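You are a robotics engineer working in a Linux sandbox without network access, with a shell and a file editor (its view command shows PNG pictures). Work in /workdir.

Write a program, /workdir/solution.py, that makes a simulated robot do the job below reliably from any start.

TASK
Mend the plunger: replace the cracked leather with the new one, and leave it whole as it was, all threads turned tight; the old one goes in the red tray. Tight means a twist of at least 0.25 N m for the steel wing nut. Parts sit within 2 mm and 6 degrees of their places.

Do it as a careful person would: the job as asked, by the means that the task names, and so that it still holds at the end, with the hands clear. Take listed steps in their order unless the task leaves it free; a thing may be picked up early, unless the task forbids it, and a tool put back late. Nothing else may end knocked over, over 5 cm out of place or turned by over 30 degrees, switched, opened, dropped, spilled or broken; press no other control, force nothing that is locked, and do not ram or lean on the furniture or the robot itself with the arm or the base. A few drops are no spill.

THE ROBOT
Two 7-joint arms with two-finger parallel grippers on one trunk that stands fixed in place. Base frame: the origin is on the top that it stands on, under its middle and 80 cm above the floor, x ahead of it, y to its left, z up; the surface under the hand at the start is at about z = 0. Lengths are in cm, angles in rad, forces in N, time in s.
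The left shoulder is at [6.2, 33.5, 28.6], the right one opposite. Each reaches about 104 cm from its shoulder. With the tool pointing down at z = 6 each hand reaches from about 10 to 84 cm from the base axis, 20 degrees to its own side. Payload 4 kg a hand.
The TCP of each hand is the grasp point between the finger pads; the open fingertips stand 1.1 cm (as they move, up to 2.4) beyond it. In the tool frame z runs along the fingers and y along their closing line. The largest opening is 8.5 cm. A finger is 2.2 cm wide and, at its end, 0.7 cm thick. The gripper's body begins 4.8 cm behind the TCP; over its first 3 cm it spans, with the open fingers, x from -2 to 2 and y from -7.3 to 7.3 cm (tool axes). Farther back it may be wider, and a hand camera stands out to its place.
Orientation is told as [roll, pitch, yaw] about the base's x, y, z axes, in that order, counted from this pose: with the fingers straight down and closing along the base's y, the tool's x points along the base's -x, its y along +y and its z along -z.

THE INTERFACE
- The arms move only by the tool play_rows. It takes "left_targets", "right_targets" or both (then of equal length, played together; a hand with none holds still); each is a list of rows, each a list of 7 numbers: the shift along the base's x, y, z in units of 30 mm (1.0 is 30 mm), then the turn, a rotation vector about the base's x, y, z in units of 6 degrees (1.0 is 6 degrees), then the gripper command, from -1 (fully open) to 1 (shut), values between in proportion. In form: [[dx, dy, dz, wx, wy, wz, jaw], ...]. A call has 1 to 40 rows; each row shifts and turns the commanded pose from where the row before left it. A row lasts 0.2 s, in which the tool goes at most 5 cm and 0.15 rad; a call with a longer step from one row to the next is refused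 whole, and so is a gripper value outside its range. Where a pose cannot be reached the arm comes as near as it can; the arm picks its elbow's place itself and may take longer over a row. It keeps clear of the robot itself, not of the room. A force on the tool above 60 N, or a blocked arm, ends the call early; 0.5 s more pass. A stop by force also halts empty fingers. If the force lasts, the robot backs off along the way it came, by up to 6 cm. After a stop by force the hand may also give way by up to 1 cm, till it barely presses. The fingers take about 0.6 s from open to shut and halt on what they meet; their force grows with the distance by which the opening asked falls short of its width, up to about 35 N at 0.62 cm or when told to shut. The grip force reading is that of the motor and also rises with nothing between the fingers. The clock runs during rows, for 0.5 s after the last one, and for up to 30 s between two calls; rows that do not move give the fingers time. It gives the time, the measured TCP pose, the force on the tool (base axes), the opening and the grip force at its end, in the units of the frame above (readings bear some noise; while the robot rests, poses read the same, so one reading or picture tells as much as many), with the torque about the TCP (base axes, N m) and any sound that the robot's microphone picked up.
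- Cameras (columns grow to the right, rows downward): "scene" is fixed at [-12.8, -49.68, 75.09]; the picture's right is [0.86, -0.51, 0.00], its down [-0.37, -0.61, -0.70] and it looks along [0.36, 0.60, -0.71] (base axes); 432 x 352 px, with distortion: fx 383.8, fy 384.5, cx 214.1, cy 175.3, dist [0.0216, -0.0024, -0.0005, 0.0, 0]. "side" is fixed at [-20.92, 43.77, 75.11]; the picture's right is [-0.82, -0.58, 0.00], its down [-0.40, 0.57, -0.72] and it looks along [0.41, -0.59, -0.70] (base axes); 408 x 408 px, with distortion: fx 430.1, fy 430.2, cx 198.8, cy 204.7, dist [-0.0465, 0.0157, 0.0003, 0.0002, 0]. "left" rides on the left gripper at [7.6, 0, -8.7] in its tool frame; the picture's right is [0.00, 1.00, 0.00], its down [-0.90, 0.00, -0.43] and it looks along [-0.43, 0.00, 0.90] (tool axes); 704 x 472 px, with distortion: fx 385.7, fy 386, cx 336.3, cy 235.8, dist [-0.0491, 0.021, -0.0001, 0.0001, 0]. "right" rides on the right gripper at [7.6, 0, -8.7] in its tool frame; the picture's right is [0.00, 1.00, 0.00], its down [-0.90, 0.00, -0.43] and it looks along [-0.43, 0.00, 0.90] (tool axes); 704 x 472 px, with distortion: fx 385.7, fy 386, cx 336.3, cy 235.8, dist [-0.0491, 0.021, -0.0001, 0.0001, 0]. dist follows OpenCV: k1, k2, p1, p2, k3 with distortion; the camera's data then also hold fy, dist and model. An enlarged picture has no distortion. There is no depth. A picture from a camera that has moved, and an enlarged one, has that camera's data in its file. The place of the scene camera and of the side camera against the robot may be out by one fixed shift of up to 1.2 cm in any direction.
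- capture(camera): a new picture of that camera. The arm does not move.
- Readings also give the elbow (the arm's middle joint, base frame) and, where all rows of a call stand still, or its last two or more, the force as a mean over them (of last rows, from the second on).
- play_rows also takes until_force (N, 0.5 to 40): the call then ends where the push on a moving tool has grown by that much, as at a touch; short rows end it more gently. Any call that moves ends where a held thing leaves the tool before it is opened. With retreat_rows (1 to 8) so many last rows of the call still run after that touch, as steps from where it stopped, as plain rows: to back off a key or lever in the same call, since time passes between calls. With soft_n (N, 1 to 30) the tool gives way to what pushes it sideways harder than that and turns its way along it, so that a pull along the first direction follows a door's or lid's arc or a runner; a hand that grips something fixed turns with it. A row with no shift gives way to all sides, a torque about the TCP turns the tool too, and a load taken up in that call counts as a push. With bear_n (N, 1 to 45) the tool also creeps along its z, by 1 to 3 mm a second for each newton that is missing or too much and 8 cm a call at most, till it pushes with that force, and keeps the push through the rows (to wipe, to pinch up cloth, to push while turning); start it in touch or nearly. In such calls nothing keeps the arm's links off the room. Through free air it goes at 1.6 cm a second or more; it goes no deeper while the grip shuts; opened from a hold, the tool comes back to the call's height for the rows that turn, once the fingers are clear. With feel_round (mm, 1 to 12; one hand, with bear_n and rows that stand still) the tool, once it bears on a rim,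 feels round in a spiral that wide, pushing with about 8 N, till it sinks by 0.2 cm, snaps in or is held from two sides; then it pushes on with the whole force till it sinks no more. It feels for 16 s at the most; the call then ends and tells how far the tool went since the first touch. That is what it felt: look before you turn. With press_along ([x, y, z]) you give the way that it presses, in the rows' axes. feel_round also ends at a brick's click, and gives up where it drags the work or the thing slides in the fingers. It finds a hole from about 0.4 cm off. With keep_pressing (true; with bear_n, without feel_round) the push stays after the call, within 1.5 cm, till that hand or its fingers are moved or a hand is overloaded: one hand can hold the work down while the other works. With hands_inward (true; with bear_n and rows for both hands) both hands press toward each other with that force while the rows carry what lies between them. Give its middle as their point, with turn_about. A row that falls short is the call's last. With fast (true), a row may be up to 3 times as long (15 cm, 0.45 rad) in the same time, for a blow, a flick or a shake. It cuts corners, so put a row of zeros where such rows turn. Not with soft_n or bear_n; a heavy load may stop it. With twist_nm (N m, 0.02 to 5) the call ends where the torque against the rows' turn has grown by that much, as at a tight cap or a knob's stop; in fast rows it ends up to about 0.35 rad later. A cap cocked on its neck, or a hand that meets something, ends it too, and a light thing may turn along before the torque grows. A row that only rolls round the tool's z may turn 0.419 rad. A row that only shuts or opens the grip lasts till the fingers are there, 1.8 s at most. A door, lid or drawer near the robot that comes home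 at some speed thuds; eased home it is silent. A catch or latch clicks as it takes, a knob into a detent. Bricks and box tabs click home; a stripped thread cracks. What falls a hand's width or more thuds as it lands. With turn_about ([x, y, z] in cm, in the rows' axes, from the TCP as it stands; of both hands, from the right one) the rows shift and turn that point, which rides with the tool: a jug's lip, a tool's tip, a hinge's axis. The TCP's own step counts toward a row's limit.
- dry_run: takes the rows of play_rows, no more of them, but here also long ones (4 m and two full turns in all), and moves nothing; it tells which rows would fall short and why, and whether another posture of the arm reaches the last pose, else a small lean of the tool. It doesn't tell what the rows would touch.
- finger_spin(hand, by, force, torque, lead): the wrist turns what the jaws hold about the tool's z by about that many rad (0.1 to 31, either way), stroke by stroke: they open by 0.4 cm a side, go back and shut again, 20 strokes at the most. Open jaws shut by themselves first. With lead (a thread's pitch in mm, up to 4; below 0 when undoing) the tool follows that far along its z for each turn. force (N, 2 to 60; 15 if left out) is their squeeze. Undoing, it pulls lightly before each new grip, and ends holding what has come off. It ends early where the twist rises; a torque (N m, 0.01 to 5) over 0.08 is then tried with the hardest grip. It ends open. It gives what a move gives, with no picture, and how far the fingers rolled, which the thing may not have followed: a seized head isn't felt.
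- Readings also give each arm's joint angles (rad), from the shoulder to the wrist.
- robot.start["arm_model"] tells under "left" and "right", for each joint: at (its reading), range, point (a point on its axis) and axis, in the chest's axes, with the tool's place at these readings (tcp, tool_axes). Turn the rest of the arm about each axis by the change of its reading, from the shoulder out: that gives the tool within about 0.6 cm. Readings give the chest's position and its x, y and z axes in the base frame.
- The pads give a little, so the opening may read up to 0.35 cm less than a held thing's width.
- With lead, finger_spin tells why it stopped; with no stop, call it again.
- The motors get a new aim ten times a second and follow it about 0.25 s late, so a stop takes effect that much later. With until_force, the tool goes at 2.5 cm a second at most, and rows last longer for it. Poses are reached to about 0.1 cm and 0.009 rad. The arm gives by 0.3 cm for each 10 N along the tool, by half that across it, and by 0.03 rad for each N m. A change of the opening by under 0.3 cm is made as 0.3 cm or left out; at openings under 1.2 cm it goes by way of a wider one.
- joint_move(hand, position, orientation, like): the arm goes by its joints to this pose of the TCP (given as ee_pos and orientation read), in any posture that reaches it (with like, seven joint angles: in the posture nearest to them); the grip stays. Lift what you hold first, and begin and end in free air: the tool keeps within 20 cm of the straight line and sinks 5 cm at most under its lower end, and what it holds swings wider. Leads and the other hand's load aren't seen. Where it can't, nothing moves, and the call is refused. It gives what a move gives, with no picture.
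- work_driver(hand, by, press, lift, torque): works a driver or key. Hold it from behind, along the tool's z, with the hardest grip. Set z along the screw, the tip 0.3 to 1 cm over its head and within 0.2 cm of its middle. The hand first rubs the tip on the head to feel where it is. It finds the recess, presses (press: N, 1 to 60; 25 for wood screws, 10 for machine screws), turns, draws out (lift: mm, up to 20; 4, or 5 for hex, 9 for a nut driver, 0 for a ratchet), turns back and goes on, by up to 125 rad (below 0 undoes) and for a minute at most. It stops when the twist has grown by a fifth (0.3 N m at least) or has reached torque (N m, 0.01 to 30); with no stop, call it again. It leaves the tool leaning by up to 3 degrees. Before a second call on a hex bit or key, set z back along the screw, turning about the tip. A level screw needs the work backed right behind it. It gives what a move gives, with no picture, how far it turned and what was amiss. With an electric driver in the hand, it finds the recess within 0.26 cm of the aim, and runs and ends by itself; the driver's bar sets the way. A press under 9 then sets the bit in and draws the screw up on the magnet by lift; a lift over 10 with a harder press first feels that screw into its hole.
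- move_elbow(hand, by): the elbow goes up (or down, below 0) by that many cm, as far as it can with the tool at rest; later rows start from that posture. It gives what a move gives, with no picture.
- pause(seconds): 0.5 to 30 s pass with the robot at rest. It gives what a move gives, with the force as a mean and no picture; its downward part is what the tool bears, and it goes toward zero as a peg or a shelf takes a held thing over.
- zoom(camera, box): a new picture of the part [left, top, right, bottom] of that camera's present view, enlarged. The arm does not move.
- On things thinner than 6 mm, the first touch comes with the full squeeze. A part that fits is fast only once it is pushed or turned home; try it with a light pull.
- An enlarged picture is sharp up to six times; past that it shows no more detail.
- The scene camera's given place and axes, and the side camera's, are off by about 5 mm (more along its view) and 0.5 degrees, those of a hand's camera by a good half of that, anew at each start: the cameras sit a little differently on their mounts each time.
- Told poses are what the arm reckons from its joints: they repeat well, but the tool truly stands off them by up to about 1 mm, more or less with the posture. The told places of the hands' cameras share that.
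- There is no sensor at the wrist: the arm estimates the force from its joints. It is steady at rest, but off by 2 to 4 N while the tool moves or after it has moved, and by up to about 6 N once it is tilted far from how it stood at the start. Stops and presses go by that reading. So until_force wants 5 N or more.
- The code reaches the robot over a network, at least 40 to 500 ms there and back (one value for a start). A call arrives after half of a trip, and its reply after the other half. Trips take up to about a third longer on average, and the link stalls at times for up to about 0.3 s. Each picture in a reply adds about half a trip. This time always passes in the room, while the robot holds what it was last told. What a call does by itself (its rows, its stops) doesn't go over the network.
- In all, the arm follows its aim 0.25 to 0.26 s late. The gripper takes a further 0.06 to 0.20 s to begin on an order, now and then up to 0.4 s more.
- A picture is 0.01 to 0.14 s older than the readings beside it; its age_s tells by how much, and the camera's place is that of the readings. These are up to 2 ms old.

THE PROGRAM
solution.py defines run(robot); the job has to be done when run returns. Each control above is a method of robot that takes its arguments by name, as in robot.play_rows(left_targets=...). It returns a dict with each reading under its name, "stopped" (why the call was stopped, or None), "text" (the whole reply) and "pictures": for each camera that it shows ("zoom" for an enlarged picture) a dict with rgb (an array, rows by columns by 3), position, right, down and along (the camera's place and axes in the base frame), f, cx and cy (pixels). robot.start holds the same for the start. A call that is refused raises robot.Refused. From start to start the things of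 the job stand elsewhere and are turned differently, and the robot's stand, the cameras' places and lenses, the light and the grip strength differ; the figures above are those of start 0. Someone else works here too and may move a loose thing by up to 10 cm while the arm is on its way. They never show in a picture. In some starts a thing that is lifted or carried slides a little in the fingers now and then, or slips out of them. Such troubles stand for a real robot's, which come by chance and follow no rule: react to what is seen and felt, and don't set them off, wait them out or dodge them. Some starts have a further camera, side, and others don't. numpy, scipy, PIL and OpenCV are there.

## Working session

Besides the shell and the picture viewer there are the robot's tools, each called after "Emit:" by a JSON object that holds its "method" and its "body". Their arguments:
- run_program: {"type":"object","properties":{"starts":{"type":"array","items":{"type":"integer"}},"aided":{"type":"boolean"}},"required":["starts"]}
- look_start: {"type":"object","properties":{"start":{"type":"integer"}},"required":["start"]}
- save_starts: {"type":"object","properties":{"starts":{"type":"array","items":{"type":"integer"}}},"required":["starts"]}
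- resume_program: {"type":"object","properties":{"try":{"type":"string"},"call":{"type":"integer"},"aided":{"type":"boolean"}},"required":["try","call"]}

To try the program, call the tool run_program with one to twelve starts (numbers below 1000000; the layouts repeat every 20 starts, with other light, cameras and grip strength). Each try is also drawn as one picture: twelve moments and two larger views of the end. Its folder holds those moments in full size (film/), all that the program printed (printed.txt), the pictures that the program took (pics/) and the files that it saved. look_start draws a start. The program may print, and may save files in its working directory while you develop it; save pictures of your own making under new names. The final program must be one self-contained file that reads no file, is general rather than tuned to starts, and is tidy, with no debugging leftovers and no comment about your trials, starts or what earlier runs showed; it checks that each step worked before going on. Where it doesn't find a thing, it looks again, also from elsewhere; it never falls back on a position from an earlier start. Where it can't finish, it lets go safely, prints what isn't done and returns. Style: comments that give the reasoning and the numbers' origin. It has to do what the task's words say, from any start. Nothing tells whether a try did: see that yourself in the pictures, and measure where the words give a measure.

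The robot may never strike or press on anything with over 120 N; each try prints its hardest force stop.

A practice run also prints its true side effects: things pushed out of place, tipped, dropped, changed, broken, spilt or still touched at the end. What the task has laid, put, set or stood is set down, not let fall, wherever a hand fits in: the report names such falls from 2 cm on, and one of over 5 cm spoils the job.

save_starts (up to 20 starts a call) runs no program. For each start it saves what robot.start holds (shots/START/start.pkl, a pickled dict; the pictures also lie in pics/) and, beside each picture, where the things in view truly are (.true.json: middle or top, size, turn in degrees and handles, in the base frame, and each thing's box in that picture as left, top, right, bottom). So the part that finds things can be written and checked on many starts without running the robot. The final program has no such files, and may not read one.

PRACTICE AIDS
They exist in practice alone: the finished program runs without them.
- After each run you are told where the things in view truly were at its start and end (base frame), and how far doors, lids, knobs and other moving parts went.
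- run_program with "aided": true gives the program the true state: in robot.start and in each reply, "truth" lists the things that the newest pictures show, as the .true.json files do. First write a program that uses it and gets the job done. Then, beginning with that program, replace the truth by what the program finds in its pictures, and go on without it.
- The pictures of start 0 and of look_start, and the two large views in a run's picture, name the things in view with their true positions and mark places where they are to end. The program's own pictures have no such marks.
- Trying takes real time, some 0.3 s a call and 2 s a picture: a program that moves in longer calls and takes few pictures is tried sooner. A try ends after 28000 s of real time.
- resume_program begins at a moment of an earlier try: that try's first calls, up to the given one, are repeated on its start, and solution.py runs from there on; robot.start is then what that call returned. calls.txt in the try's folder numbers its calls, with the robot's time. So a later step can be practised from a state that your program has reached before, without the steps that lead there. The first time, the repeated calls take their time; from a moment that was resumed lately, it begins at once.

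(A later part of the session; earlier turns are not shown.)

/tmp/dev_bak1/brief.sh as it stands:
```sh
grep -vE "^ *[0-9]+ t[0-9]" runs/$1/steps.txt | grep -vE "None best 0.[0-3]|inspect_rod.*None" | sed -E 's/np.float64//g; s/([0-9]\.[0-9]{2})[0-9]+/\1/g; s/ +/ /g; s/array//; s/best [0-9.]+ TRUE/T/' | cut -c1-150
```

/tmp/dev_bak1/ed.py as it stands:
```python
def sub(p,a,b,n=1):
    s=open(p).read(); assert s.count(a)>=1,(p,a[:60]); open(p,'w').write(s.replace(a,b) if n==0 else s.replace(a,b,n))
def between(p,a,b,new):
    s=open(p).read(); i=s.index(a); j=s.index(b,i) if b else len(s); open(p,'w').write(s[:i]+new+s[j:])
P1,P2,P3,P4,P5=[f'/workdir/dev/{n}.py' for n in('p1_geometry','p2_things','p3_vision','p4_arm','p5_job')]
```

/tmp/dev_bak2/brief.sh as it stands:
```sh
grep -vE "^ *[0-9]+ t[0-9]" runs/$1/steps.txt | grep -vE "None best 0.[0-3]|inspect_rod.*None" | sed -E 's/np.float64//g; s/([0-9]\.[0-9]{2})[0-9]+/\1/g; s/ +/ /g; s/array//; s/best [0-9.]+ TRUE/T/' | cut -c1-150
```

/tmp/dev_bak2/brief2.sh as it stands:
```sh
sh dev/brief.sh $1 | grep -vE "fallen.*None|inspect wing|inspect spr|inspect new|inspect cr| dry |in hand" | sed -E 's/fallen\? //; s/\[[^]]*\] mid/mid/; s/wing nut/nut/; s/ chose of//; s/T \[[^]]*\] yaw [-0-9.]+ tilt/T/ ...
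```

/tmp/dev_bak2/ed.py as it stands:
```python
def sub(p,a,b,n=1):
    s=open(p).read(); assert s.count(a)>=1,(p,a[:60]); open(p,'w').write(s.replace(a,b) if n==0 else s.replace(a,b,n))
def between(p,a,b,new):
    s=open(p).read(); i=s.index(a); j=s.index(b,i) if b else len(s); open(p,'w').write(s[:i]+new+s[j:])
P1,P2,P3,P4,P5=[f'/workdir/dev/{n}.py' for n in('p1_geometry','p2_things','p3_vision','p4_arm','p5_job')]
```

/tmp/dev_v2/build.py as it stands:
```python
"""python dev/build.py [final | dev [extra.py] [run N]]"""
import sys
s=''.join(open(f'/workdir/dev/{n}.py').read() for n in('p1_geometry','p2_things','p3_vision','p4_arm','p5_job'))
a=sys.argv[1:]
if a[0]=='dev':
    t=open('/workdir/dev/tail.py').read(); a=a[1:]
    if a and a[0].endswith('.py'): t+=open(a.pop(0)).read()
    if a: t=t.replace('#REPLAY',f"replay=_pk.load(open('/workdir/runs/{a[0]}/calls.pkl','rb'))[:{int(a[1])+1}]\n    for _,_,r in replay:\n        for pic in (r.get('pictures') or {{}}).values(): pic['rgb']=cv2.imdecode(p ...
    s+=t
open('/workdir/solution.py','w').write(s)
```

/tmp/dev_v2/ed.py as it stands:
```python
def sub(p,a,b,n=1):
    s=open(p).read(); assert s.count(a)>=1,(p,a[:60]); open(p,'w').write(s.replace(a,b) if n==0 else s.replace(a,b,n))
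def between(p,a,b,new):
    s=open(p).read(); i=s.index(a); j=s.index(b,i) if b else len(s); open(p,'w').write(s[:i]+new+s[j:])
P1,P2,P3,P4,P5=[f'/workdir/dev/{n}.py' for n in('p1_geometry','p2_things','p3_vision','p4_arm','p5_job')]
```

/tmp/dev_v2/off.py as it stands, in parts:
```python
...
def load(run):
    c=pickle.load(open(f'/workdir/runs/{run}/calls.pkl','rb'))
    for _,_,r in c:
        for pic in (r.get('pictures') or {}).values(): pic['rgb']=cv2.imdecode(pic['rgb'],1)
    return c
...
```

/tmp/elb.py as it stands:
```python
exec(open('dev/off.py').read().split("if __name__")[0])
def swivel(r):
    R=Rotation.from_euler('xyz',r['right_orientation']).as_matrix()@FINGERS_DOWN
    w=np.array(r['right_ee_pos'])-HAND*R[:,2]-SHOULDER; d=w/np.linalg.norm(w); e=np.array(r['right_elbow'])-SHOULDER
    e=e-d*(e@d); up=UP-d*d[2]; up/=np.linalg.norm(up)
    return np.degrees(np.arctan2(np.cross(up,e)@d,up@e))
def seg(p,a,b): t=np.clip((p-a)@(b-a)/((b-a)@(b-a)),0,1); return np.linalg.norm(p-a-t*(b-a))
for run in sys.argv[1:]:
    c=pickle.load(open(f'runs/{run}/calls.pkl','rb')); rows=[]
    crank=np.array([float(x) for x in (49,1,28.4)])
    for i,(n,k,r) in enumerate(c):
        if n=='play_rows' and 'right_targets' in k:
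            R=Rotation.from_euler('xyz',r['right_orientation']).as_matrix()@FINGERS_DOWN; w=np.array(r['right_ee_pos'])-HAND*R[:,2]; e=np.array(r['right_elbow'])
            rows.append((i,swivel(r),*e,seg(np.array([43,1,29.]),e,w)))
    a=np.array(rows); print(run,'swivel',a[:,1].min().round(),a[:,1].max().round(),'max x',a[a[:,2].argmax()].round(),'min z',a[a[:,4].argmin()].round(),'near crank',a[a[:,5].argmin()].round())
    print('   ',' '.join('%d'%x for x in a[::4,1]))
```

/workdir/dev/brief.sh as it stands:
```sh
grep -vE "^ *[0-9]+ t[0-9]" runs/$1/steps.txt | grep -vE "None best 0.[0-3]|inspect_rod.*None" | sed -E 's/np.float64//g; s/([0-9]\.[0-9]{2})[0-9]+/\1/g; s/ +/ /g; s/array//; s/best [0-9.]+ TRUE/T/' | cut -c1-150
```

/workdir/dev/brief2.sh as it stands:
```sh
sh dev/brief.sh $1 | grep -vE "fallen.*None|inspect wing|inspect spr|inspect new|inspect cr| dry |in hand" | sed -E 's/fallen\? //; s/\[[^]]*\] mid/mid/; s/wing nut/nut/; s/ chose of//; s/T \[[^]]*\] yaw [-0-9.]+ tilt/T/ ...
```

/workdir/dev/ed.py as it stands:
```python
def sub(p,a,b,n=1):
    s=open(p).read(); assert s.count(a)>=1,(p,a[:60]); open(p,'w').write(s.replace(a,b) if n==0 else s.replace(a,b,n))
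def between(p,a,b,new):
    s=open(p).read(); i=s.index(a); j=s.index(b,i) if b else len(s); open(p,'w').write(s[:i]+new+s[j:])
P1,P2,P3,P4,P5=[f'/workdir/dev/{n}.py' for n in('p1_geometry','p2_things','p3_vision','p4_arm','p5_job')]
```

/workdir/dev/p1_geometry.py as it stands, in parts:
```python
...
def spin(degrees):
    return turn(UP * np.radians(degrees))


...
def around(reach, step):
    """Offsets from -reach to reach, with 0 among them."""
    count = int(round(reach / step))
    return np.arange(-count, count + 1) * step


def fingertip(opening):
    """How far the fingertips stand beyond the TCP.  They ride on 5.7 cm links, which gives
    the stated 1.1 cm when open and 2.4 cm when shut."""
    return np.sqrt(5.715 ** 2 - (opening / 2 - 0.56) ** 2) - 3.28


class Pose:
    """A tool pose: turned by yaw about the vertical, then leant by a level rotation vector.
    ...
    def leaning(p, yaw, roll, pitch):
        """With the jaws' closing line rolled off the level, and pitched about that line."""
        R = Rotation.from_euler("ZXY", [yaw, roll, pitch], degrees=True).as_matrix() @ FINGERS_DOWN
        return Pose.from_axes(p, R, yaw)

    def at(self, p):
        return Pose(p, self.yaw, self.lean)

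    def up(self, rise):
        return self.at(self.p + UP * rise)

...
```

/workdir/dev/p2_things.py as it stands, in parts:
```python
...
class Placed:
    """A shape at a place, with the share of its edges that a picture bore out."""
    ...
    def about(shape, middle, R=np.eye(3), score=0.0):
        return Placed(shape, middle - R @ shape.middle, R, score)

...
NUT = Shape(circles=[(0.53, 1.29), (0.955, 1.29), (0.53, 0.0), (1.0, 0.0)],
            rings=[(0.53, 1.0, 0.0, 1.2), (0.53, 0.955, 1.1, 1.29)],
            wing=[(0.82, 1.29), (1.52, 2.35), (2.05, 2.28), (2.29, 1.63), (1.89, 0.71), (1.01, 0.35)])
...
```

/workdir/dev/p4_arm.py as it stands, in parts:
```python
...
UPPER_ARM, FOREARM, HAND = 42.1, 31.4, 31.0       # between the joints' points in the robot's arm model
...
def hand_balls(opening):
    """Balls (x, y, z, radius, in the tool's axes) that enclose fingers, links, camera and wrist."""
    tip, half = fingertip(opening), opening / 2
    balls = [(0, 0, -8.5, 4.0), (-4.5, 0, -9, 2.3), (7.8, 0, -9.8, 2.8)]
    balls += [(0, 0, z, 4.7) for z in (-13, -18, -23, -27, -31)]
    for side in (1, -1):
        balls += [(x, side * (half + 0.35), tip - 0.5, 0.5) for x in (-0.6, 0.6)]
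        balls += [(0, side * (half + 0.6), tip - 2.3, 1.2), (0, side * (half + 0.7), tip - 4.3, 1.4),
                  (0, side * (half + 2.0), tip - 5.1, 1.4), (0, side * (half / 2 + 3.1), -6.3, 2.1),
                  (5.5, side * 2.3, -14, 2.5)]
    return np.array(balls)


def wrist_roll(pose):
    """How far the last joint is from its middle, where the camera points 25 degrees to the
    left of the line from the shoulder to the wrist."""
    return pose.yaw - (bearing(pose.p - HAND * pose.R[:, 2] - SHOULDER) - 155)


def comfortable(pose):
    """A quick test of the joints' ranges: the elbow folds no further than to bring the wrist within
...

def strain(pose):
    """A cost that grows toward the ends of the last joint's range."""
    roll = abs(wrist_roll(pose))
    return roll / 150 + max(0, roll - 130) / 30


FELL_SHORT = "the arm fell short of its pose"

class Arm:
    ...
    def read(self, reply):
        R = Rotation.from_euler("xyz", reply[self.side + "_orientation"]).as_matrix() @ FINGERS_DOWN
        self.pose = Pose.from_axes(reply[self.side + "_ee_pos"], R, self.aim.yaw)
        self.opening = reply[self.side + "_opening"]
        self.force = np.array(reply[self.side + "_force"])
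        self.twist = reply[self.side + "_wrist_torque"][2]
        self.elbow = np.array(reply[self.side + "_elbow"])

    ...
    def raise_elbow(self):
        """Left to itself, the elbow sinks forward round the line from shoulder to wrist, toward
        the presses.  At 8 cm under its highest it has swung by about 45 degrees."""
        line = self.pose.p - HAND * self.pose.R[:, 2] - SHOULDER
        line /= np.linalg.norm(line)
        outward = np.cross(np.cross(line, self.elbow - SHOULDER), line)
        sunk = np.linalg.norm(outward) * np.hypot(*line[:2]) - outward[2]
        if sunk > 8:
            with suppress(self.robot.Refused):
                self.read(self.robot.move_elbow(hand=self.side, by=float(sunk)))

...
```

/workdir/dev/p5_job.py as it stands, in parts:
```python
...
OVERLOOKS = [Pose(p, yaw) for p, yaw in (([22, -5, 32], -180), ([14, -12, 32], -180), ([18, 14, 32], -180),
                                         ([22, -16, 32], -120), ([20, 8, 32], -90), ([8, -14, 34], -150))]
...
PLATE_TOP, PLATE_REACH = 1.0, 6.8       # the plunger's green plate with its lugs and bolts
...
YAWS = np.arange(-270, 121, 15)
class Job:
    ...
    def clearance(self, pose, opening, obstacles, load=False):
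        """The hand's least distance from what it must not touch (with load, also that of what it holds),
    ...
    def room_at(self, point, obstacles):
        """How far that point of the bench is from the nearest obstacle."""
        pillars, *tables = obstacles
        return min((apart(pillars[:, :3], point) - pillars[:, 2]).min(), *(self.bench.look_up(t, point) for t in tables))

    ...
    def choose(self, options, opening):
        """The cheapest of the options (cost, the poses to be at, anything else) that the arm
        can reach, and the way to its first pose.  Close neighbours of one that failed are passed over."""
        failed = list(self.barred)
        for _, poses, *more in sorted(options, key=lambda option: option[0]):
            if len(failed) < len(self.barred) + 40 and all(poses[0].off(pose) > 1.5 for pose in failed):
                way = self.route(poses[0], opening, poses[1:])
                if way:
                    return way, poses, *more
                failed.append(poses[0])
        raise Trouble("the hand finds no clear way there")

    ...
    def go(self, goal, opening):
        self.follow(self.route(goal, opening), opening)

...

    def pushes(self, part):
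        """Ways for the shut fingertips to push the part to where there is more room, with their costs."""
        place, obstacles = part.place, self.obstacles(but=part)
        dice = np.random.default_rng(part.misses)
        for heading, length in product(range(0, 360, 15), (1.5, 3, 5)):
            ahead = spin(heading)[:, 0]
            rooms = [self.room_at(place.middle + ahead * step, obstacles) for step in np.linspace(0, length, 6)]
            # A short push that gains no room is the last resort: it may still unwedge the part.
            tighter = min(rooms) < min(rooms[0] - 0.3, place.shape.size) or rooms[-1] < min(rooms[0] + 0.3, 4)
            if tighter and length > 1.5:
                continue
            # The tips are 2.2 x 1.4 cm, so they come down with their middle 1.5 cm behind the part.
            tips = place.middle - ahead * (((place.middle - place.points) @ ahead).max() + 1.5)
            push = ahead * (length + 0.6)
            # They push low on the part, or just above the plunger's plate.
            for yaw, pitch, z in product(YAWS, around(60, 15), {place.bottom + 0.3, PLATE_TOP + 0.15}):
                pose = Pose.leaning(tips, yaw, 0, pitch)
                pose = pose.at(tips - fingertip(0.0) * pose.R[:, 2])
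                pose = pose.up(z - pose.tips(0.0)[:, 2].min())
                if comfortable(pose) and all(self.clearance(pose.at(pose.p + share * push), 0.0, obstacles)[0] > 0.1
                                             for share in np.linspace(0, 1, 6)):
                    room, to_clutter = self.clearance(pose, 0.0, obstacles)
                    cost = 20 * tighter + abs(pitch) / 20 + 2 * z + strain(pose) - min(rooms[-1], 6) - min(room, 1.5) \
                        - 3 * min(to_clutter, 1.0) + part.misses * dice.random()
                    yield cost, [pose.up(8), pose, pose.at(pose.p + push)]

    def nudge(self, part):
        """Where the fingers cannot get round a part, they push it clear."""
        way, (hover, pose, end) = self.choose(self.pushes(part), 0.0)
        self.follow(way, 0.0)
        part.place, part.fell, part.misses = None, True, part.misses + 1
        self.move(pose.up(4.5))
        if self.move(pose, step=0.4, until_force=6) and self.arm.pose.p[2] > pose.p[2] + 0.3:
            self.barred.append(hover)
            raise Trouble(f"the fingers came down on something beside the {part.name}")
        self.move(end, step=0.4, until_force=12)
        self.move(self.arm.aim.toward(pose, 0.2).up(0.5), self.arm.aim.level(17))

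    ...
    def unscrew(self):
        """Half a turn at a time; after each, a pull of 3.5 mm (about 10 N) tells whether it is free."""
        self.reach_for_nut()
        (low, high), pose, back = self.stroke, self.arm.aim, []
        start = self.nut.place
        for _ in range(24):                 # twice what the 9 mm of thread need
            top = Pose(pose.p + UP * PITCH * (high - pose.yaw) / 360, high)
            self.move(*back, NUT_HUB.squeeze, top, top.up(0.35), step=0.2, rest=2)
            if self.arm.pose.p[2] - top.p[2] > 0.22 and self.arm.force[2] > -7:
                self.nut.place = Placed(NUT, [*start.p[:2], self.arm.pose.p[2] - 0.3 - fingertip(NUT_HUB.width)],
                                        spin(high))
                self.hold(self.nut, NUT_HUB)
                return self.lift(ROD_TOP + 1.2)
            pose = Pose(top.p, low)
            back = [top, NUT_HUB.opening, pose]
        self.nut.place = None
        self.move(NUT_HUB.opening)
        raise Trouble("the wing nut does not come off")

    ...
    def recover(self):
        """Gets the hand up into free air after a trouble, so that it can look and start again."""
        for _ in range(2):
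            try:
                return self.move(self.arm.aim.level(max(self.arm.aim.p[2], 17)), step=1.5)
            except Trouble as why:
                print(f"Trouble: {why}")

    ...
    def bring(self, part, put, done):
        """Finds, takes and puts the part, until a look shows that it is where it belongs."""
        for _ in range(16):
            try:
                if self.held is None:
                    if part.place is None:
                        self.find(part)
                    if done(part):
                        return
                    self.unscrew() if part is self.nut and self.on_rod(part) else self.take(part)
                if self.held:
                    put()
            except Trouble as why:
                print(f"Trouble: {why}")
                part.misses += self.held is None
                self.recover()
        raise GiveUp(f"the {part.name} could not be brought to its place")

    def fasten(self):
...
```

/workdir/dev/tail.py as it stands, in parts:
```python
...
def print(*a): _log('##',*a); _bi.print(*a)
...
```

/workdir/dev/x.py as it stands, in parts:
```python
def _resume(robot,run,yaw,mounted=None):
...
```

```bash
cd /workdir && sh dev/brief2.sh 038_start53 | cut -c1-130 | head -90; grep -c " dry " runs/038_start53/steps.txt; grep " dry " runs/038_start53/steps.txt | sed -E 's/.*\(row [0-9]+: //; s/;.*//' | sort | uniq -c;  python /tmp/elb.py 038_start53
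```

```text
 plunger [14. -7.01 0. ] [0.29 0.07 0.13] [ 0.03 0.07 -0.46] (-180, 0)
3 nut mid[18.75 -7.21 1.18] tilt 89.0 yaw 119 score 0.67 T 90
 pushes yaw -30 lean [ 7. 13.] []
15 nut mid[20.11 -4.27 0.99] tilt 90.2 yaw 135 score 0.65 T 90
 11 yaw 16 lean [14. 9.] [1.2]
 1271 yaw -90 lean [53. 29.] [([13.5, 19.5, 0. ]), (-90.0), (26.33)]
30 elbow by 19 -> [43.0, -26.3, 47.4] [15.94, 19.12, 14.51] t 706.3 t: 706.3
32 elbow by 13 -> [26.51, -13.71, 59.89] [15.95, 19.13, 14.52] t 710.7 t: 710.7
38 nut mid[13.91 18.94 1.18] tilt 0.8 yaw 160 score 0.60 T 0
 98 yaw -20 lean [ 0. -0.] [2.0]
 93 yaw 43 lean [0. 0.] [2.0]
=== dropped nut at [13.96 0.04 12.4 ]
69 nut mid[ 7.24 -2.56 0.96] tilt 91.7 yaw 91 score 0.57 T 90
73 nut mid[-4.04 2.89 2.31] tilt 96.7 yaw -140 score 0.55 T 90
82 elbow by 16 -> [-16.5, -9.9, 55.61] [13.99, -12.02, 31.99] t 825.8 t: 825.8
85 nut mid[ 7.1 -2.55 1.08] tilt 85.7 yaw 91 score 0.57 T 90
100 nut mid[ 7.09 -2.59 0.98] tilt 90.9 yaw 90 score 0.53 T 90
102 nut mid[16.42 -6.68 2.12] tilt 77.8 yaw -15 score 0.55 T 90
118 elbow by 13 -> [-20.01, -27.81, 61.32] [7.99, -14.02, 33.96] t 992.2 t: 992.2
121 nut mid[ 7.03 -2.61 1.25] tilt 81.1 yaw 89 score 0.64 T 90
## Trouble: the hand finds no clear way there
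## Trouble: the hand finds no clear way there
 pushes yaw 45 lean [-21. 21.] []
146 elbow by 8 -> [-20.19, -27.12, 60.99] [7.96, -14.01, 34.93] t 1018.2 t: 1018.2
156 nut mid[ 7.65 -5.14 1.13] tilt 90.2 yaw 123 score 0.74 T 90
 pushes yaw -75 lean [-14. -4.] []
173 elbow by 10 -> [-1.99, -19.39, 67.61] [9.83, -3.16, 19.97] t 1064.0 t: 1064.0
194 elbow by 16 -> [-16.5, -9.78, 55.61] [14.0, -11.99, 32.03] t 1131.0 t: 1131.0
197 nut mid[ 6.43 -5.71 1.08] tilt 85.7 yaw 122 score 0.55 T 90
212 nut mid[ 6.5 -5.83 1.08] tilt 86.0 yaw 122 score 0.51 T 90
230 elbow by 13 -> [-20.1, -27.71, 61.2] [7.96, -14.01, 33.97] t 1290.1 t: 1290.1
233 nut mid[ 6.42 -5.74 1.09] tilt 85.4 yaw 123 score 0.63 T 90
 pushes yaw -135 lean [-11. 11.] []
281 elbow by 8 -> [-20.12, -27.6, 61.2] [7.96, -14.01, 33.97] t 1320.7 t: 1320.7
283 elbow by 10 -> [-15.69, -22.41, 63.09] [7.81, -8.18, 33.98] t 1323.1 t: 1323.1
285 elbow by 9 -> [-10.2, -17.5, 64.2] [7.63, -2.36, 34.0] t 1325.6 t: 1325.6
293 nut mid[ 6.53 -5.68 0.97] tilt 91.2 yaw 122 score 0.58 T 90
306 elbow by 9 -> [-10.49, -18.39, 64.39] [7.37, -3.4, 31.99] t 1389.3 t: 1389.3
308 elbow by 11 -> [-16.09, -15.32, 59.7] [10.64, -7.7, 31.96] t 1391.9 t: 1391.9
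310 elbow by 15 -> [-16.5, -10.1, 55.8] [14.0, -12.07, 31.97] t 1394.6 t: 1394.6
312 elbow by 15 -> [-16.5, -10.1, 55.8] [14.0, -12.07, 31.97] t 1396.6 t: 1396.6
315 nut mid[ 6.44 -5.74 1.09] tilt 85.6 yaw 122 score 0.53 T 90
330 nut mid[ 6.47 -5.85 1.08] tilt 86.1 yaw 123 score 0.54 T 90
332 nut mid[ 6.46 -5.84 1.08] tilt 86.1 yaw 122 score 0.53 T 90
348 elbow by 13 -> [-20.01, -27.8, 61.3] [7.98, -14.03, 34.0] t 1548.7 t: 1548.7
351 nut mid[ 6.44 -5.72 1.09] tilt 85.4 yaw 122 score 0.67 T 90
 pushes yaw 60 lean [-26. 15.] []
406 elbow by 8 -> [-20.2, -27.09, 61.09] [8.01, -14.04, 35.0] t 1579.3 t: 1579.3
416 nut mid[ 6.26 -6.01 1. ] tilt 89.8 yaw 121 score 0.85 T 90
 pushes yaw 45 lean [-11. 11.] []
444 nut mid[ 6.32 -6.02 1. ] tilt 89.9 yaw 121 score 0.65 T 90
 pushes yaw -150 lean [-7. 13.] []
493 elbow by 13 -> [-13.7, -12.59, 59.68] [7.63, -2.73, 31.03] t 1664.5 t: 1664.5
495 elbow by 8 -> [-8.8, -9.2, 59.99] [7.65, -2.78, 11.75] t 1667.9 t: 1667.9
## Trouble: the fingers came down on something beside the nut
501 nut mid[ 6.3 -6.02 0.98] tilt 90.9 yaw 121 score 0.61 T 90
 pushes yaw -135 lean [-11. 11.] []
515 elbow by 10 -> [-11.21, -11.1, 60.12] [7.66, -2.76, 16.97] t 1694.6 t: 1694.6
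517 elbow by 10 -> [-9.3, -12.7, 62.12] [7.62, -2.76, 16.98] t 1697.1 t: 1697.1
526 nut mid[ 6.31 -6.02 0.98] tilt 91.1 yaw 122 score 0.57 T 90
539 elbow by 16 -> [-16.5, -9.78, 55.6] [13.87, -12.06, 32.01] t 1762.3 t: 1762.3
543 nut mid[ 6.24 -6.06 1.08] tilt 85.8 yaw 123 score 0.56 T 90
557 nut mid[ 6.27 -6.16 1.08] tilt 86.0 yaw 122 score 0.53 T 90
575 elbow by 13 -> [-20.11, -27.71, 61.2] [7.96, -14.09, 33.98] t 1909.1 t: 1909.1
578 nut mid[ 6.23 -6.11 1.1 ] tilt 84.6 yaw 122 score 0.66 T 90
 pushes yaw -135 lean [-11. 11.] []
590 elbow by 8 -> [-20.19, -27.7, 61.19] [7.96, -14.09, 33.98] t 1928.8 t: 1928.8
592 elbow by 10 -> [-16.02, -22.38, 62.89] [7.65, -8.44, 34.0] t 1931.2 t: 1931.2
594 elbow by 9 -> [-10.49, -17.89, 64.31] [7.46, -2.78, 33.95] t 1933.7 t: 1933.7
## Traceback (most recent call last):
 File "solution.py", line 1623, in run
 try: _run(p)
 ~~~~^^^
 File "solution.py", line 1693, in _run
 _drops(job,['nut']*6,4,5,9)
 ~~~~~~^^^^^^^^^^^^^^^^^^^^^
 File "solution.py", line 1676, in _drops
 t0=len(_CALLS); _until_held(job,part); print('=== recovered',name,'in',len(_CALLS)-t0,'calls')
 ~~~~~~~~~~~^^^^^^^^^^
 File "solution.py", line 1668, in _until_held
 raise GiveUp('test')
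<run_path>.GiveUp: test

249
      3 joint 6, 7 at its end (1 is at the shoulder)
    246 the arm would meet the robot's body
038_start53 swivel -87.0 69.0 max x [ 29.  69.  46. -28.  41.  15.] min z [ 29.  69.  46. -28.  41.  15.] near crank [36.  7. 32. -7. 50. 15.]
    0 -12 -5 10 12 7 6 -5 -17 -9 -86 -26 -27 -38 -26 -44 -64 -30 -66 -47 -21 -26 -21 -23 -68 -51 -42 -49 -86 -42 -51
```

```bash
cd /workdir && python - <<'E'
exec(open('dev/ed.py').read())
sub(P4,"        if sunk > 8:\n","        if sunk > 8 and self.elbow[0] > 25:\n")
between(P4,"def strain(pose)","FELL_SHORT =",'''def strain(pose):
    """A cost that grows toward the ends of the last joint's range, and as the wrist nears the robot's post."""
    roll = abs(wrist_roll(pose))
    return roll / 150 + max(0, roll - 130) / 30 + max(0, 9.5 - np.hypot(*(pose.p - HAND * pose.R[:, 2])[:2]))


''')
between(P5,"    def pushes(self","    def nudge(self",'''    def pushes(self, part):
        """Ways for the shut fingertips to push the part to where there is more room, with their costs.
        They push low on the part, or just above the plunger's plate."""
        place, obstacles = part.place, self.obstacles(but=part)
        dice = np.random.default_rng(part.misses)
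        for heading, length, z in product(range(0, 360, 15), (1.5, 3, 5), {place.bottom + 0.3, PLATE_TOP + 0.15}):
            ahead, q = spin(heading)[:, 0], (place.points - place.middle * [1, 1, 0]) @ spin(heading)
            met = q[(q[:, 2] > z + 0.2) & (np.abs(q[:, 1]) < 0.8), 0]
            rooms = [self.room_at(place.middle + ahead * step, obstacles) for step in np.linspace(0, length, 6)]
            # A short push that gains no room is the last resort: it may still unwedge the part.
            tighter = min(rooms) < min(rooms[0] - 0.3, place.shape.size) or rooms[-1] < min(rooms[0] + 0.3, 4)
            if not len(met) or tighter and length > 1.5:
                continue
            # The tips are 2.2 x 1.4 cm, so they come down with their middle 1.5 cm behind the part.
            start = q[q[:, 2] > z - 0.3, 0].min() - 1.5
            tips, push = place.middle + ahead * start, ahead * (met.min() - 0.9 + length - start)
            for yaw, pitch in product(YAWS, around(60, 15)):
                pose = Pose.leaning(tips, yaw, 0, pitch)
                pose = pose.at(tips - fingertip(0.0) * pose.R[:, 2])
                pose = pose.up(z - pose.tips(0.0)[:, 2].min())
                path = [pose.at(pose.p + share * push) for share in np.linspace(0, 1, 6)]
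                if all(comfortable(step) and self.clearance(step, 0.0, obstacles)[0] > 0.1 for step in path):
                    room, to_clutter = self.clearance(pose, 0.0, obstacles)
                    cost = 20 * tighter + abs(pitch) / 20 + 2 * z + strain(pose) - min(rooms[-1], 6) \\
                        - min(room, 1.5) - 3 * min(to_clutter, 1.0) + part.misses * dice.random()
                    yield cost, [pose.up(8), pose, path[-1]]

''')
sub(P5,"len(self.barred) + 40","len(self.barred) + 80")
sub(P5,"for _ in range(16):","for _ in range(24):")
E
grep -nE "^ *(28[6-9]|29[0-2]|40[7-9]|41[0-3]|49[6-9]) t" runs/038_start53/steps.txt | cut -c1-170; tail -3 runs/038_start53/calls.txt | cut -c1-200; python /tmp/elb.py 038_start53 | head -1;  grep -E "^ *59[0-9] t" runs/038_start53/steps.txt | cut -c1-100
```

```text
269:286 t1328.0 nudge<take n8 p[7.63, -2.35, 11.75] o[  -0.  -15. -135.] F[0.3, 1.2, 1.0] Tz0.1 w0.0 g26.6   
270:287 t1329.2 nudge<take n2 p[7.7, -2.38, 8.25] o[  -0.  -15. -135.] F[0.8, 2.0, 0.7] Tz0.09 w0.0 g25.8   
271:288 t1332.3 nudge<take n12 p[7.67, -2.36, 3.72] o[  -0.  -15. -135.] F[-0.6, 1.1, 0.7] Tz0.22 w0.0 g26.4 {'until_force': 6}  
272:289 t1334.3 nudge<take n6 p[7.22, -3.34, 3.88] o[   1.  -15. -135.] F[-2.5, 2.1, 2.5] Tz0.25 w0.0 g26.5 {'until_force': 12} stopped in row 6 (right hand): the force o
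273:290 t1336.5 nudge<take n6 p[7.34, -3.47, 17.03] o[  -0.  -15. -135.] F[0.3, -0.1, 1.4] Tz0.09 w0.0 g26.6   
381:407 t1583.2 nudge<take n16 p[14.22, -8.07, 35.04] o[-14.  -4. -44.] F[-0.7, 1.3, 0.9] Tz0.2 w0.0 g26.1   
382:408 t1587.3 nudge<take n16 p[8.51, -2.1, 34.99] o[ 0. 30. 60.] F[-0.8, 1.0, 1.1] Tz0.32 w0.0 g25.8   
383:409 t1589.6 nudge<take n8 p[8.55, -2.16, 11.77] o[-0. 30. 60.] F[-0.8, 2.1, 2.1] Tz0.1 w0.0 g26.0   
384:410 t1590.8 nudge<take n2 p[8.55, -2.2, 8.29] o[ 0. 30. 60.] F[0.7, 1.1, 1.4] Tz0.21 w0.0 g25.8   
385:411 t1593.9 nudge<take n12 p[8.52, -2.17, 3.74] o[ 0. 30. 60.] F[0.5, 1.1, 1.3] Tz0.31 w0.0 g26.0 {'until_force': 6}  
386:412 t1595.8 nudge<take n6 p[7.51, -3.87, 3.85] o[ 0. 30. 60.] F[1.5, 2.8, 4.8] Tz0.11 w0.0 g26.7 {'until_force': 12}  
387:413 t1597.8 nudge<take n6 p[7.54, -3.98, 17.01] o[ 0. 30. 60.] F[-1.4, 2.1, 0.8] Tz0.18 w0.0 g26.5   
468:496 t1669.1 nudge<take n2 p[7.62, -2.8, 8.21] o[   0.  -15. -150.] F[-1.2, 1.6, 0.7] Tz0.24 w0.0 g26.6   
469:497 t1672.3 nudge<take n12 p[7.65, -2.73, 4.32] o[   0.  -15. -150.] F[-0.3, 2.4, 0.9] Tz0.22 w0.0 g26.0 {'until_force': 6} stopped in row 12 (right hand): the force 
471:498 t1674.9 recover n9 p[7.62, -2.77, 16.97] o[   0.  -15. -150.] F[-0.3, 1.6, 1.0] Tz0.15 w0.0 g26.3   
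885 1940.6 s play_rows
886 1942.7 s play_rows
887 1944.6 s play_rows
038_start53 swivel -87.0 69.0 max x [ 29.  69.  46. -28.  41.  15.] min z [ 29.  69.  46. -28.  41.  15.] near crank [36.  7. 32. -7. 50. 15.]
591 t1929.9 nudge<take n2 p[7.69, -8.43, 34.0] o[   1.   -8. -142.] F[0.9, 0.6, 0.9] Tz0.26 w0.0 g26
593 t1932.4 nudge<take n2 p[7.44, -2.82, 33.93] o[   0.  -15. -135.] F[0.5, 1.6, 1.3] Tz0.07 w0.0 g2
595 t1936.1 nudge<take n8 p[7.43, -2.84, 11.72] o[   0.  -15. -135.] F[-0.5, 1.2, 2.2] Tz0.13 w0.0 g
596 t1937.4 nudge<take n2 p[7.42, -2.79, 8.24] o[   0.  -15. -135.] F[0.3, 2.4, 1.2] Tz0.18 w0.0 g26
597 t1940.6 nudge<take n12 p[7.43, -2.81, 3.75] o[   0.  -15. -135.] F[0.3, 1.8, 0.9] Tz0.17 w0.0 g2
598 t1942.7 nudge<take n15 p[6.8, -4.03, 3.92] o[   1.  -14. -134.] F[-0.7, 1.9, 1.3] Tz0.24 w0.0 g2
599 t1944.6 nudge<take n6 p[6.87, -4.0, 17.19] o[   1.  -14. -135.] F[0.1, 1.2, -0.9] Tz0.04 w0.0 g2
```

```bash
cd /workdir && python - <<'E'
exec(open('dev/ed.py').read())
sub(P4,'''                  (5.5, side * 2.3, -14, 2.5)]''','''                  (0, side * (5.4 + 0.16 * half), -7.1 - 0.56 * half, 1.15), (5.5, side * 2.3, -14, 2.5)]''')
E
grep -h "   plunger" runs/030_*/steps.txt runs/018*/steps.txt | cut -c1-100; (cat dev/x_resume.py; cat <<'E'
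def _run(robot):
    job=_resume(robot,'031_start53',-135,['new','spreader']); job.nut.fell=True
    job.recover(); job.nut.place=Placed.about(NUT,np.array([6.3,-6.1,1.]))
    job.go(OVERLOOKS[-1],0.0); job.nut.place=None
    job.fasten()
E
) > dev/x.py; python dev/build.py dev dev/x.py
```

```text
   plunger [14.02 -1.98  0.  ] [ 0.15 -0.1   0.32] [-0.2   0.26  0.2 ] (-200, -20)
   plunger [14.01 -1.98  0.  ] [-0.13  0.22  0.15] [-0.08 -0.14  0.08] (-200, -20)
   plunger [14.   -2.03  0.  ] [-0.06  0.3   0.5 ] [-0.13 -0.24  0.29] (-200, -20)
   plunger [14.06 -1.96  0.  ] [-0.09 -0.07  0.81] [ 0.09 -0.1   0.21] (-200, -20)
   plunger [9.06 2.96 0.  ] [ 0.17 -0.25  0.19] [ 0.02  0.27 -0.07] (-220, -40)
   plunger [ 13.99 -12.     0.  ] [-0.43  0.11  0.42] [0.21 0.22 0.21] (-180, 0)
```

Emit:
{"method": "resume_program", "body": {"try": "runs/038_start53", "call": 887, "aided": true}}

```text
start 53: the program ran to its end; ended at 2344 s after 214 calls; force stops 0; side effects: none; picture: runs/039_start53/film.png
truly, at the start (base frame, cm): new leather middle [14.8, -21.0, 0.9], turned -168.0 degrees; brass spreader middle [14.0, -7.0, 8.1], turned -90.0 degrees; steel wing nut middle [14.0, -7.0, 10.8], turned -90.0 degrees; cracked leather middle [14.0, -7.0, 7.1], turned -90.0 degrees; scrap tray top [12.5, 8.0, 0.4], turned -90.0 degrees; flower press crank middle [43.0, 1.0, 28.4], turned to 0.0 degrees (shut 0.0, open 1800.0); flower press platen middle [49.0, 1.0, 11.5], slid to 0.0 (shut 0.0, open 8.6); 200 gram weight middle [41.0, -50.0, 2.2], turned -90.0 degrees; 100 gram weight middle [41.0, -44.5, 1.8], turned -90.0 degrees; 50 gram weight middle [41.0, -39.0, 1.4], turned -90.0 degrees; 20 gram weight middle [41.0, -33.5, 1.0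], turned -90.0 degrees; 20 gram weight middle [41.0, -28.0, 1.0], turned -90.0 degrees; olive soap cake middle [28.0, -34.0, 2.0], turned -98.0 degrees; daisy head middle [31.5, -0.5, 0.7], turned -10.0 degrees; daisy head middle [27.0, -8.5, 0.7], turned 30.0 degrees
truly, at the end (base frame, cm): new leather middle [14.1, -7.0, 7.1], turned 159.0 degrees; brass spreader middle [14.0, -7.0, 8.1], turned -135.0 degrees; steel wing nut middle [14.0, -7.0, 11.6], turned -174.0 degrees; cracked leather middle [12.7, 8.3, 1.3], turned -37.0 degrees; scrap tray top [12.5, 8.2, 0.4], turned -91.0 degrees; daisy head middle [27.7, -11.8, 0.7], turned 21.0 degrees; red tray middle [12.5, 8.2, 0.9], turned -91.0 degrees; daisy head middle [25.5, 4.5, 0.7], turned -50.0 degrees; beeswax block middle [28.0, -23.0, 1.9], turned -80.0 degrees; daisy head middle [29.0, 11.0, 0.7], turned -90.0 degrees; nutcracker lever middle [53.8, 49.0, 20.8], turned to 0.0 degrees (shut 0.0, open 93.0); flower press crank middle [43.0, 1.0, 28.4], turned to 0.0 degrees (shut 0.0, open 1800.0); olive soap cake middle [28.0, -34.0, 2.0], turned -98.0 degrees; flower press platen middle [49.0, 1.0, 11.5], slid to 0.0 (shut 0.0, open 8.6); 20 gram weight middle [41.0, -28.0, 1.0], turned -90.0 degrees; 20 gram weight middle [41.0, -33.5, 1.0], turned -90.0 degrees
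truly, parts that move: flower press crank turns from 0 (shut) to 1800 (open) degrees: 0 at the start, 0 to 0 on the way, 0 at the end; flower press platen slides from 0 (shut) to 86 (open) mm: 0 at the start, 0 to 0 on the way, 0 at the end; nutcracker lever turns from 0 (shut) to 93 (open) degrees: 0 at the start, 0 to 0 on the way, 0 at the end
Trouble: the hand finds no clear way there
Trouble: the hand finds no clear way there
Trouble: the hand finds no clear way there
Trouble: the arm fell short of its pose
Trouble: the arm fell short of its pose
Trouble: the arm fell short of its pose
Trouble: the arm fell short of its pose
Trouble: the arm fell short of its pose
Trouble: the arm fell short of its pose
Traceback (most recent call last):
  File "solution.py", line 1624, in run
    try: _run(p)
         ~~~~^^^
  File "solution.py", line 1696, in _run
    job.fasten()
    ~~~~~~~~~~^^
  File "solution.py", line 1506, in fasten
    raise GiveUp("the wing nut could not be tightened")
<run_path>.GiveUp: the wing nut could not be tightened
```

```bash
cd /workdir && sh dev/brief2.sh 039_start53 | cut -c1-110 | head -30; python - <<'E'
import pickle,numpy as np
c=pickle.load(open('runs/039_start53/calls.pkl','rb')); last=None
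for i,(n,k,r) in enumerate(c):
    if n in('play_rows','move_elbow') and (i>150 or i%3==0) and i<186: print(i,n[:4],r['right_ee_pos'],np.degrees(r['right_orientation']).round(),np.round(r['right_joint angles'],2),r['right_elbow'],[l[:150] for l in r['text'].split('\n') if 'reach' in l])
print([j['range'] for j in c[0][2].get('arm_model',{'right':{'joints':[]}})['right']['joints']] if 'arm_model' in c[0][2] else '')
E
```

```text
 plunger [14. -7.01 0. ] [0.29 0.07 0.13] [ 0.03 0.07 -0.46] (-180, 0)
9 nut mid[ 6.23 -6.13 1.09] tilt 85.1 yaw 124 score 0.66 T 90
## Trouble: the hand finds no clear way there
## Trouble: the hand finds no clear way there
 pushes yaw -150 lean [-7. 13.] []
48 nut mid[ 7.93 -9.77 1.09] tilt 89.3 yaw 167 score 0.52 T 90
53 nut mid[ 7.91 -9.82 1.06] tilt 87.1 yaw 168 score 0.56 T 90
63 nut mid[ 7.9 -9.86 0.99] tilt 90.2 yaw -11 score 0.78 T 90
## Trouble: the hand finds no clear way there
 6 yaw -11 lean [ -4. -25.] [1.7]
## Trouble: the arm fell short of its pose
 pushes yaw 0 lean [ 0. -30.] []
86 nut mid[ 2.51 -9.94 1.01] tilt 89.4 yaw -180 score 0.72 T 90
 6 yaw 64 lean [-14. 26.] [1.2]
 1013 yaw -105 lean [68. 18.] [([19.25, 23. , 0. ]), (-105.0), (33.41)]
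## Trouble: the arm fell short of its pose
128 nut mid[19.34 22.16 1.18] tilt 1.1 yaw 24 score 0.72 T 0
 76 yaw 24 lean [ 3. -4.] [2.0]
 22 yaw -15 lean [-1. -4.] [np.int64(-15)]
 rod end [13.9 -7.01 11.2 ] [-0.1 -0. 11.2] yaw -15 score 0.59
172 inspect_rod nut mid[13.99 -7.01 11.58] tilt 0.7 yaw -16 score 0.77 T 0
175 inspect_rod nut mid[13.99 -7. 11.58] tilt 1.0 yaw -16 score 0.74 T 0
## Trouble: the arm fell short of its pose
184 inspect_rod nut mid[13.99 -7. 11.57] tilt 0.1 yaw 7 score 0.68 T 0
187 inspect_rod nut mid[13.98 -7. 11.56] tilt 0.4 yaw 6 score 0.68 T 0
## Trouble: the arm fell short of its pose
195 inspect_rod nut mid[13.92 -7.01 11.43] tilt 0.2 yaw 7 score 0.69 T 0
198 inspect_rod nut mid[13.99 -7. 11.56] tilt 0.3 yaw 7 score 0.66 T 0
## Trouble: the arm fell short of its pose
206 inspect_rod nut mid[13.92 -6.99 11.44] tilt 0.1 yaw 7 score 0.67 T 0
3 play [7.93, -13.97, 33.97] [  -0.   -0. -150.] [ 2.69  0.85  2.55  2.    2.69 -1.87 -2.72] [-21.89, -17.59, 56.1] []
39 play [7.34, -8.25, 33.98] [   0.   -8. -150.] [ 2.52  0.83  2.28  1.86  2.57 -1.97 -2.83] [-18.6, -13.49, 56.68] []
42 play [6.8, -2.53, 8.25] [   0.  -15. -150.] [ 2.09  0.74  1.1   2.16  2.25 -1.11 -3.03] [-7.4, -7.59, 59.4] []
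45 play [6.71, -8.17, 16.96] [  -0.  -15. -150.] [ 2.39  0.67  1.63  2.22  2.42 -1.37 -2.97] [-12.61, -13.91, 61.2] []
60 play [13.98, -11.99, 31.98] [   0.   -0. -180.] [ 2.37  0.88  2.43  2.01  2.6  -1.84 -3.02] [-16.1, -8.99, 55.18] []
66 play [13.97, -11.98, 31.99] [   0.   -0. -180.] [ 2.37  0.88  2.43  2.01  2.6  -1.84 -3.02] [-16.1, -8.99, 55.18] []
69 play [20.89, -10.77, 35.01] [ 12.  -1. -95.] [ 2.55  0.7   2.3   1.9   2.72 -1.53 -1.86] [-15.99, -16.31, 60.42] []
75 play [7.7, -9.54, 17.02] [  0. -25. -11.] [ 2.77  1.47  2.28  2.29  2.36 -1.61 -0.45] [-32.51, -16.3, 32.31] []
78 play [8.47, -9.73, 17.05] [  0. -27.  -6.] [ 2.81  1.47  2.29  2.33  2.35 -1.55 -0.37] [-33.09, -17.8, 32.2] []
81 play [9.39, -9.96, 8.31] [ -0. -30.   0.] [ 2.85  1.69  2.1   2.48  2.09 -1.49 -0.3 ] [-33.5, -19.51, 22.89] []
84 play [3.34, -9.94, 17.0] [  0. -30.   0.] [ 3.    1.53  2.27  2.28  2.37 -1.6  -0.51] [-35.4, -25.7, 29.81] []
90 play [3.4, -10.71, 17.05] [-7.  2. 32.] [ 2.78  0.99  2.02  2.3   2.41 -1.48  0.17] [-26.59, -18.99, 51.3] []
96 play [1.52, -10.39, 3.58] [19. 24. 68.] [ 1.84  0.82  0.8   2.33  2.13 -1.06  0.94] [-1.51, -2.9, 57.11] []
102 play [1.56, -10.38, 14.06] [19. 24. 68.] [ 2.    0.51  1.    2.26  2.44 -1.23  0.61] [-2.1, -13.48, 64.99] []
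105 play [21.53, 22.34, 14.04] [ -54.   54. -134.] [ 1.33  0.97  0.66  2.17  0.95 -1.59 -0.92] [15.01, 0.83, 52.01] []
108 play [21.55, 22.32, 7.52] [ -54.   54. -134.] [ 1.3   1.15  0.6   2.13  0.86 -1.67 -0.84] [16.81, 4.11, 45.29] []
120 play [22.31, 19.62, 32.06] [ -54.   54. -134.] [ 1.46  0.48  0.9   2.14  1.31 -1.36 -1.31] [9.0, -13.29, 65.7] []
123 play [22.01, -2.49, 32.02] [  -7.   -1. -172.] [ 2.13  0.74  2.05  1.82  2.38 -1.72 -3.06] [-8.09, -7.89, 59.31] []
138 play [19.29, 21.98, 10.71] [ 1. -5. 24.] [ 1.8   0.87  0.82  1.44  2.5  -1.04 -0.47] [-0.7, -1.27, 55.41] []
141 play [19.34, 21.97, 2.72] [ 1. -5. 24.] [ 1.77  0.98  0.74  1.49  2.42 -0.89 -0.41] [-0.21, 1.59, 51.71] []
144 play [19.37, 21.97, 6.75] [ 1. -5. 24.] [ 1.78  0.92  0.78  1.47  2.46 -0.96 -0.44] [-0.49, 0.11, 53.71] []
147 play [18.1, -8.1, 16.03] [  0.  -4. -15.] [ 2.29  0.35  1.4   2.28  2.74 -0.81 -0.89] [-3.21, -20.91, 67.79] []
150 play [13.64, -7.02, 14.55] [  0.  -4. -15.] [ 2.42  0.4   1.38  2.32  2.67 -0.78 -0.98] [-5.9, -21.09, 67.2] []
152 play [13.73, -6.95, 14.23] [  0.  -4. -15.] [ 2.4   0.4   1.36  2.32  2.65 -0.77 -0.96] [-5.89, -20.6, 67.0] []
153 play [13.68, -7.0, 13.91] [  0.  -4. -15.] [ 2.38  0.41  1.34  2.33  2.64 -0.76 -0.96] [-5.9, -20.4, 66.9] []
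155 play [13.66, -6.94, 14.86] [  0.  -4. -15.] [ 2.43  0.39  1.39  2.31  2.68 -0.79 -0.99] [-5.92, -21.27, 67.22] []
157 play [13.75, -7.01, 14.47] [  1.  -3. -15.] [ 2.39  0.38  1.36  2.33  2.66 -0.77 -0.96] [-5.21, -21.2, 67.4] []
159 play [13.73, -6.98, 14.19] [  0.  -2. -15.] [ 2.36  0.39  1.34  2.33  2.64 -0.77 -0.94] [-5.0, -20.59, 67.31] []
160 play [13.81, -6.99, 13.78] [  0.  -2. -15.] [ 2.34  0.4   1.32  2.33  2.62 -0.76 -0.92] [-5.0, -20.21, 67.19] []
162 play [13.7, -7.01, 14.76] [  0.  -2. -15.] [ 2.39  0.38  1.37  2.32  2.66 -0.79 -0.96] [-5.11, -21.29, 67.5] []
164 play [13.77, -6.99, 14.47] [  0.  -2. -15.] [ 2.36  0.38  1.34  2.32  2.65 -0.78 -0.93] [-4.6, -20.91, 67.5] []
166 play [13.97, -7.0, 14.26] [  0.  -1. -15.] [ 2.32  0.38  1.32  2.32  2.63 -0.78 -0.91] [-4.4, -20.39, 67.4] []
167 play [13.96, -6.97, 13.41] [  0.  -1. -15.] [ 2.28  0.4   1.28  2.33  2.6  -0.76 -0.88] [-4.39, -19.49, 67.11] []
169 play [13.91, -7.03, 13.23] [  0.  -1. -15.] [ 2.28  0.4   1.27  2.34  2.59 -0.75 -0.87] [-4.3, -19.38, 66.99] []
171 play [13.98, -6.96, 20.69] [  0.  -1. -15.] [ 2.67  0.3   1.69  2.2   2.81 -0.99 -1.06] [-5.11, -25.99, 68.59] []
174 play [13.97, -6.91, 16.21] [ -1.  -0. -16.] [ 2.4   0.39  1.46  2.27  2.64 -0.9  -0.88] [-5.6, -20.9, 67.2] []
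176 play [14.0, -6.94, 13.11] [ -1.  -0. -16.] [ 2.27  0.45  1.32  2.33  2.52 -0.81 -0.78] [-5.31, -17.79, 66.21] []
177 play [13.98, -6.95, 13.13] [ -1.  -0. -16.] [ 2.27  0.45  1.32  2.33  2.52 -0.81 -0.78] [-5.32, -17.88, 66.22] []
178 play [14.02, -7.04, 13.11] [ -1.  -0. -16.] [ 2.27  0.45  1.32  2.33  2.52 -0.81 -0.78] [-5.32, -17.88, 66.22] []
179 play [14.02, -7.03, 13.1] [ -0.   0. -16.] [ 2.26  0.44  1.32  2.33  2.52 -0.8  -0.77] [-5.1, -18.09, 66.4] []
180 play [13.88, -7.02, 13.04] [  -0.   -0. -173.] [ 2.33  0.86  1.76  2.34  2.22 -1.21 -3.07] [-15.12, -8.59, 55.6] ["right hand out of reach, approached as far as the arm can: row 19 (row 19: the arm would meet the robot's body; short by 0.0 cm and 0.122 rad)"]
181 play [14.0, -6.98, 13.05] [  -0.   -0. -173.] [ 2.32  0.86  1.75  2.34  2.22 -1.21 -3.06] [-15.0, -8.6, 55.7] []
182 play [13.94, -7.03, 17.07] [  -0.    0. -173.] [ 2.37  0.89  1.94  2.27  2.3  -1.38 -3.06] [-16.78, -8.9, 54.5] []Traceback (most recent call last):
  File "<stdin>", line 5, in <module>
KeyError: 'joints'
```

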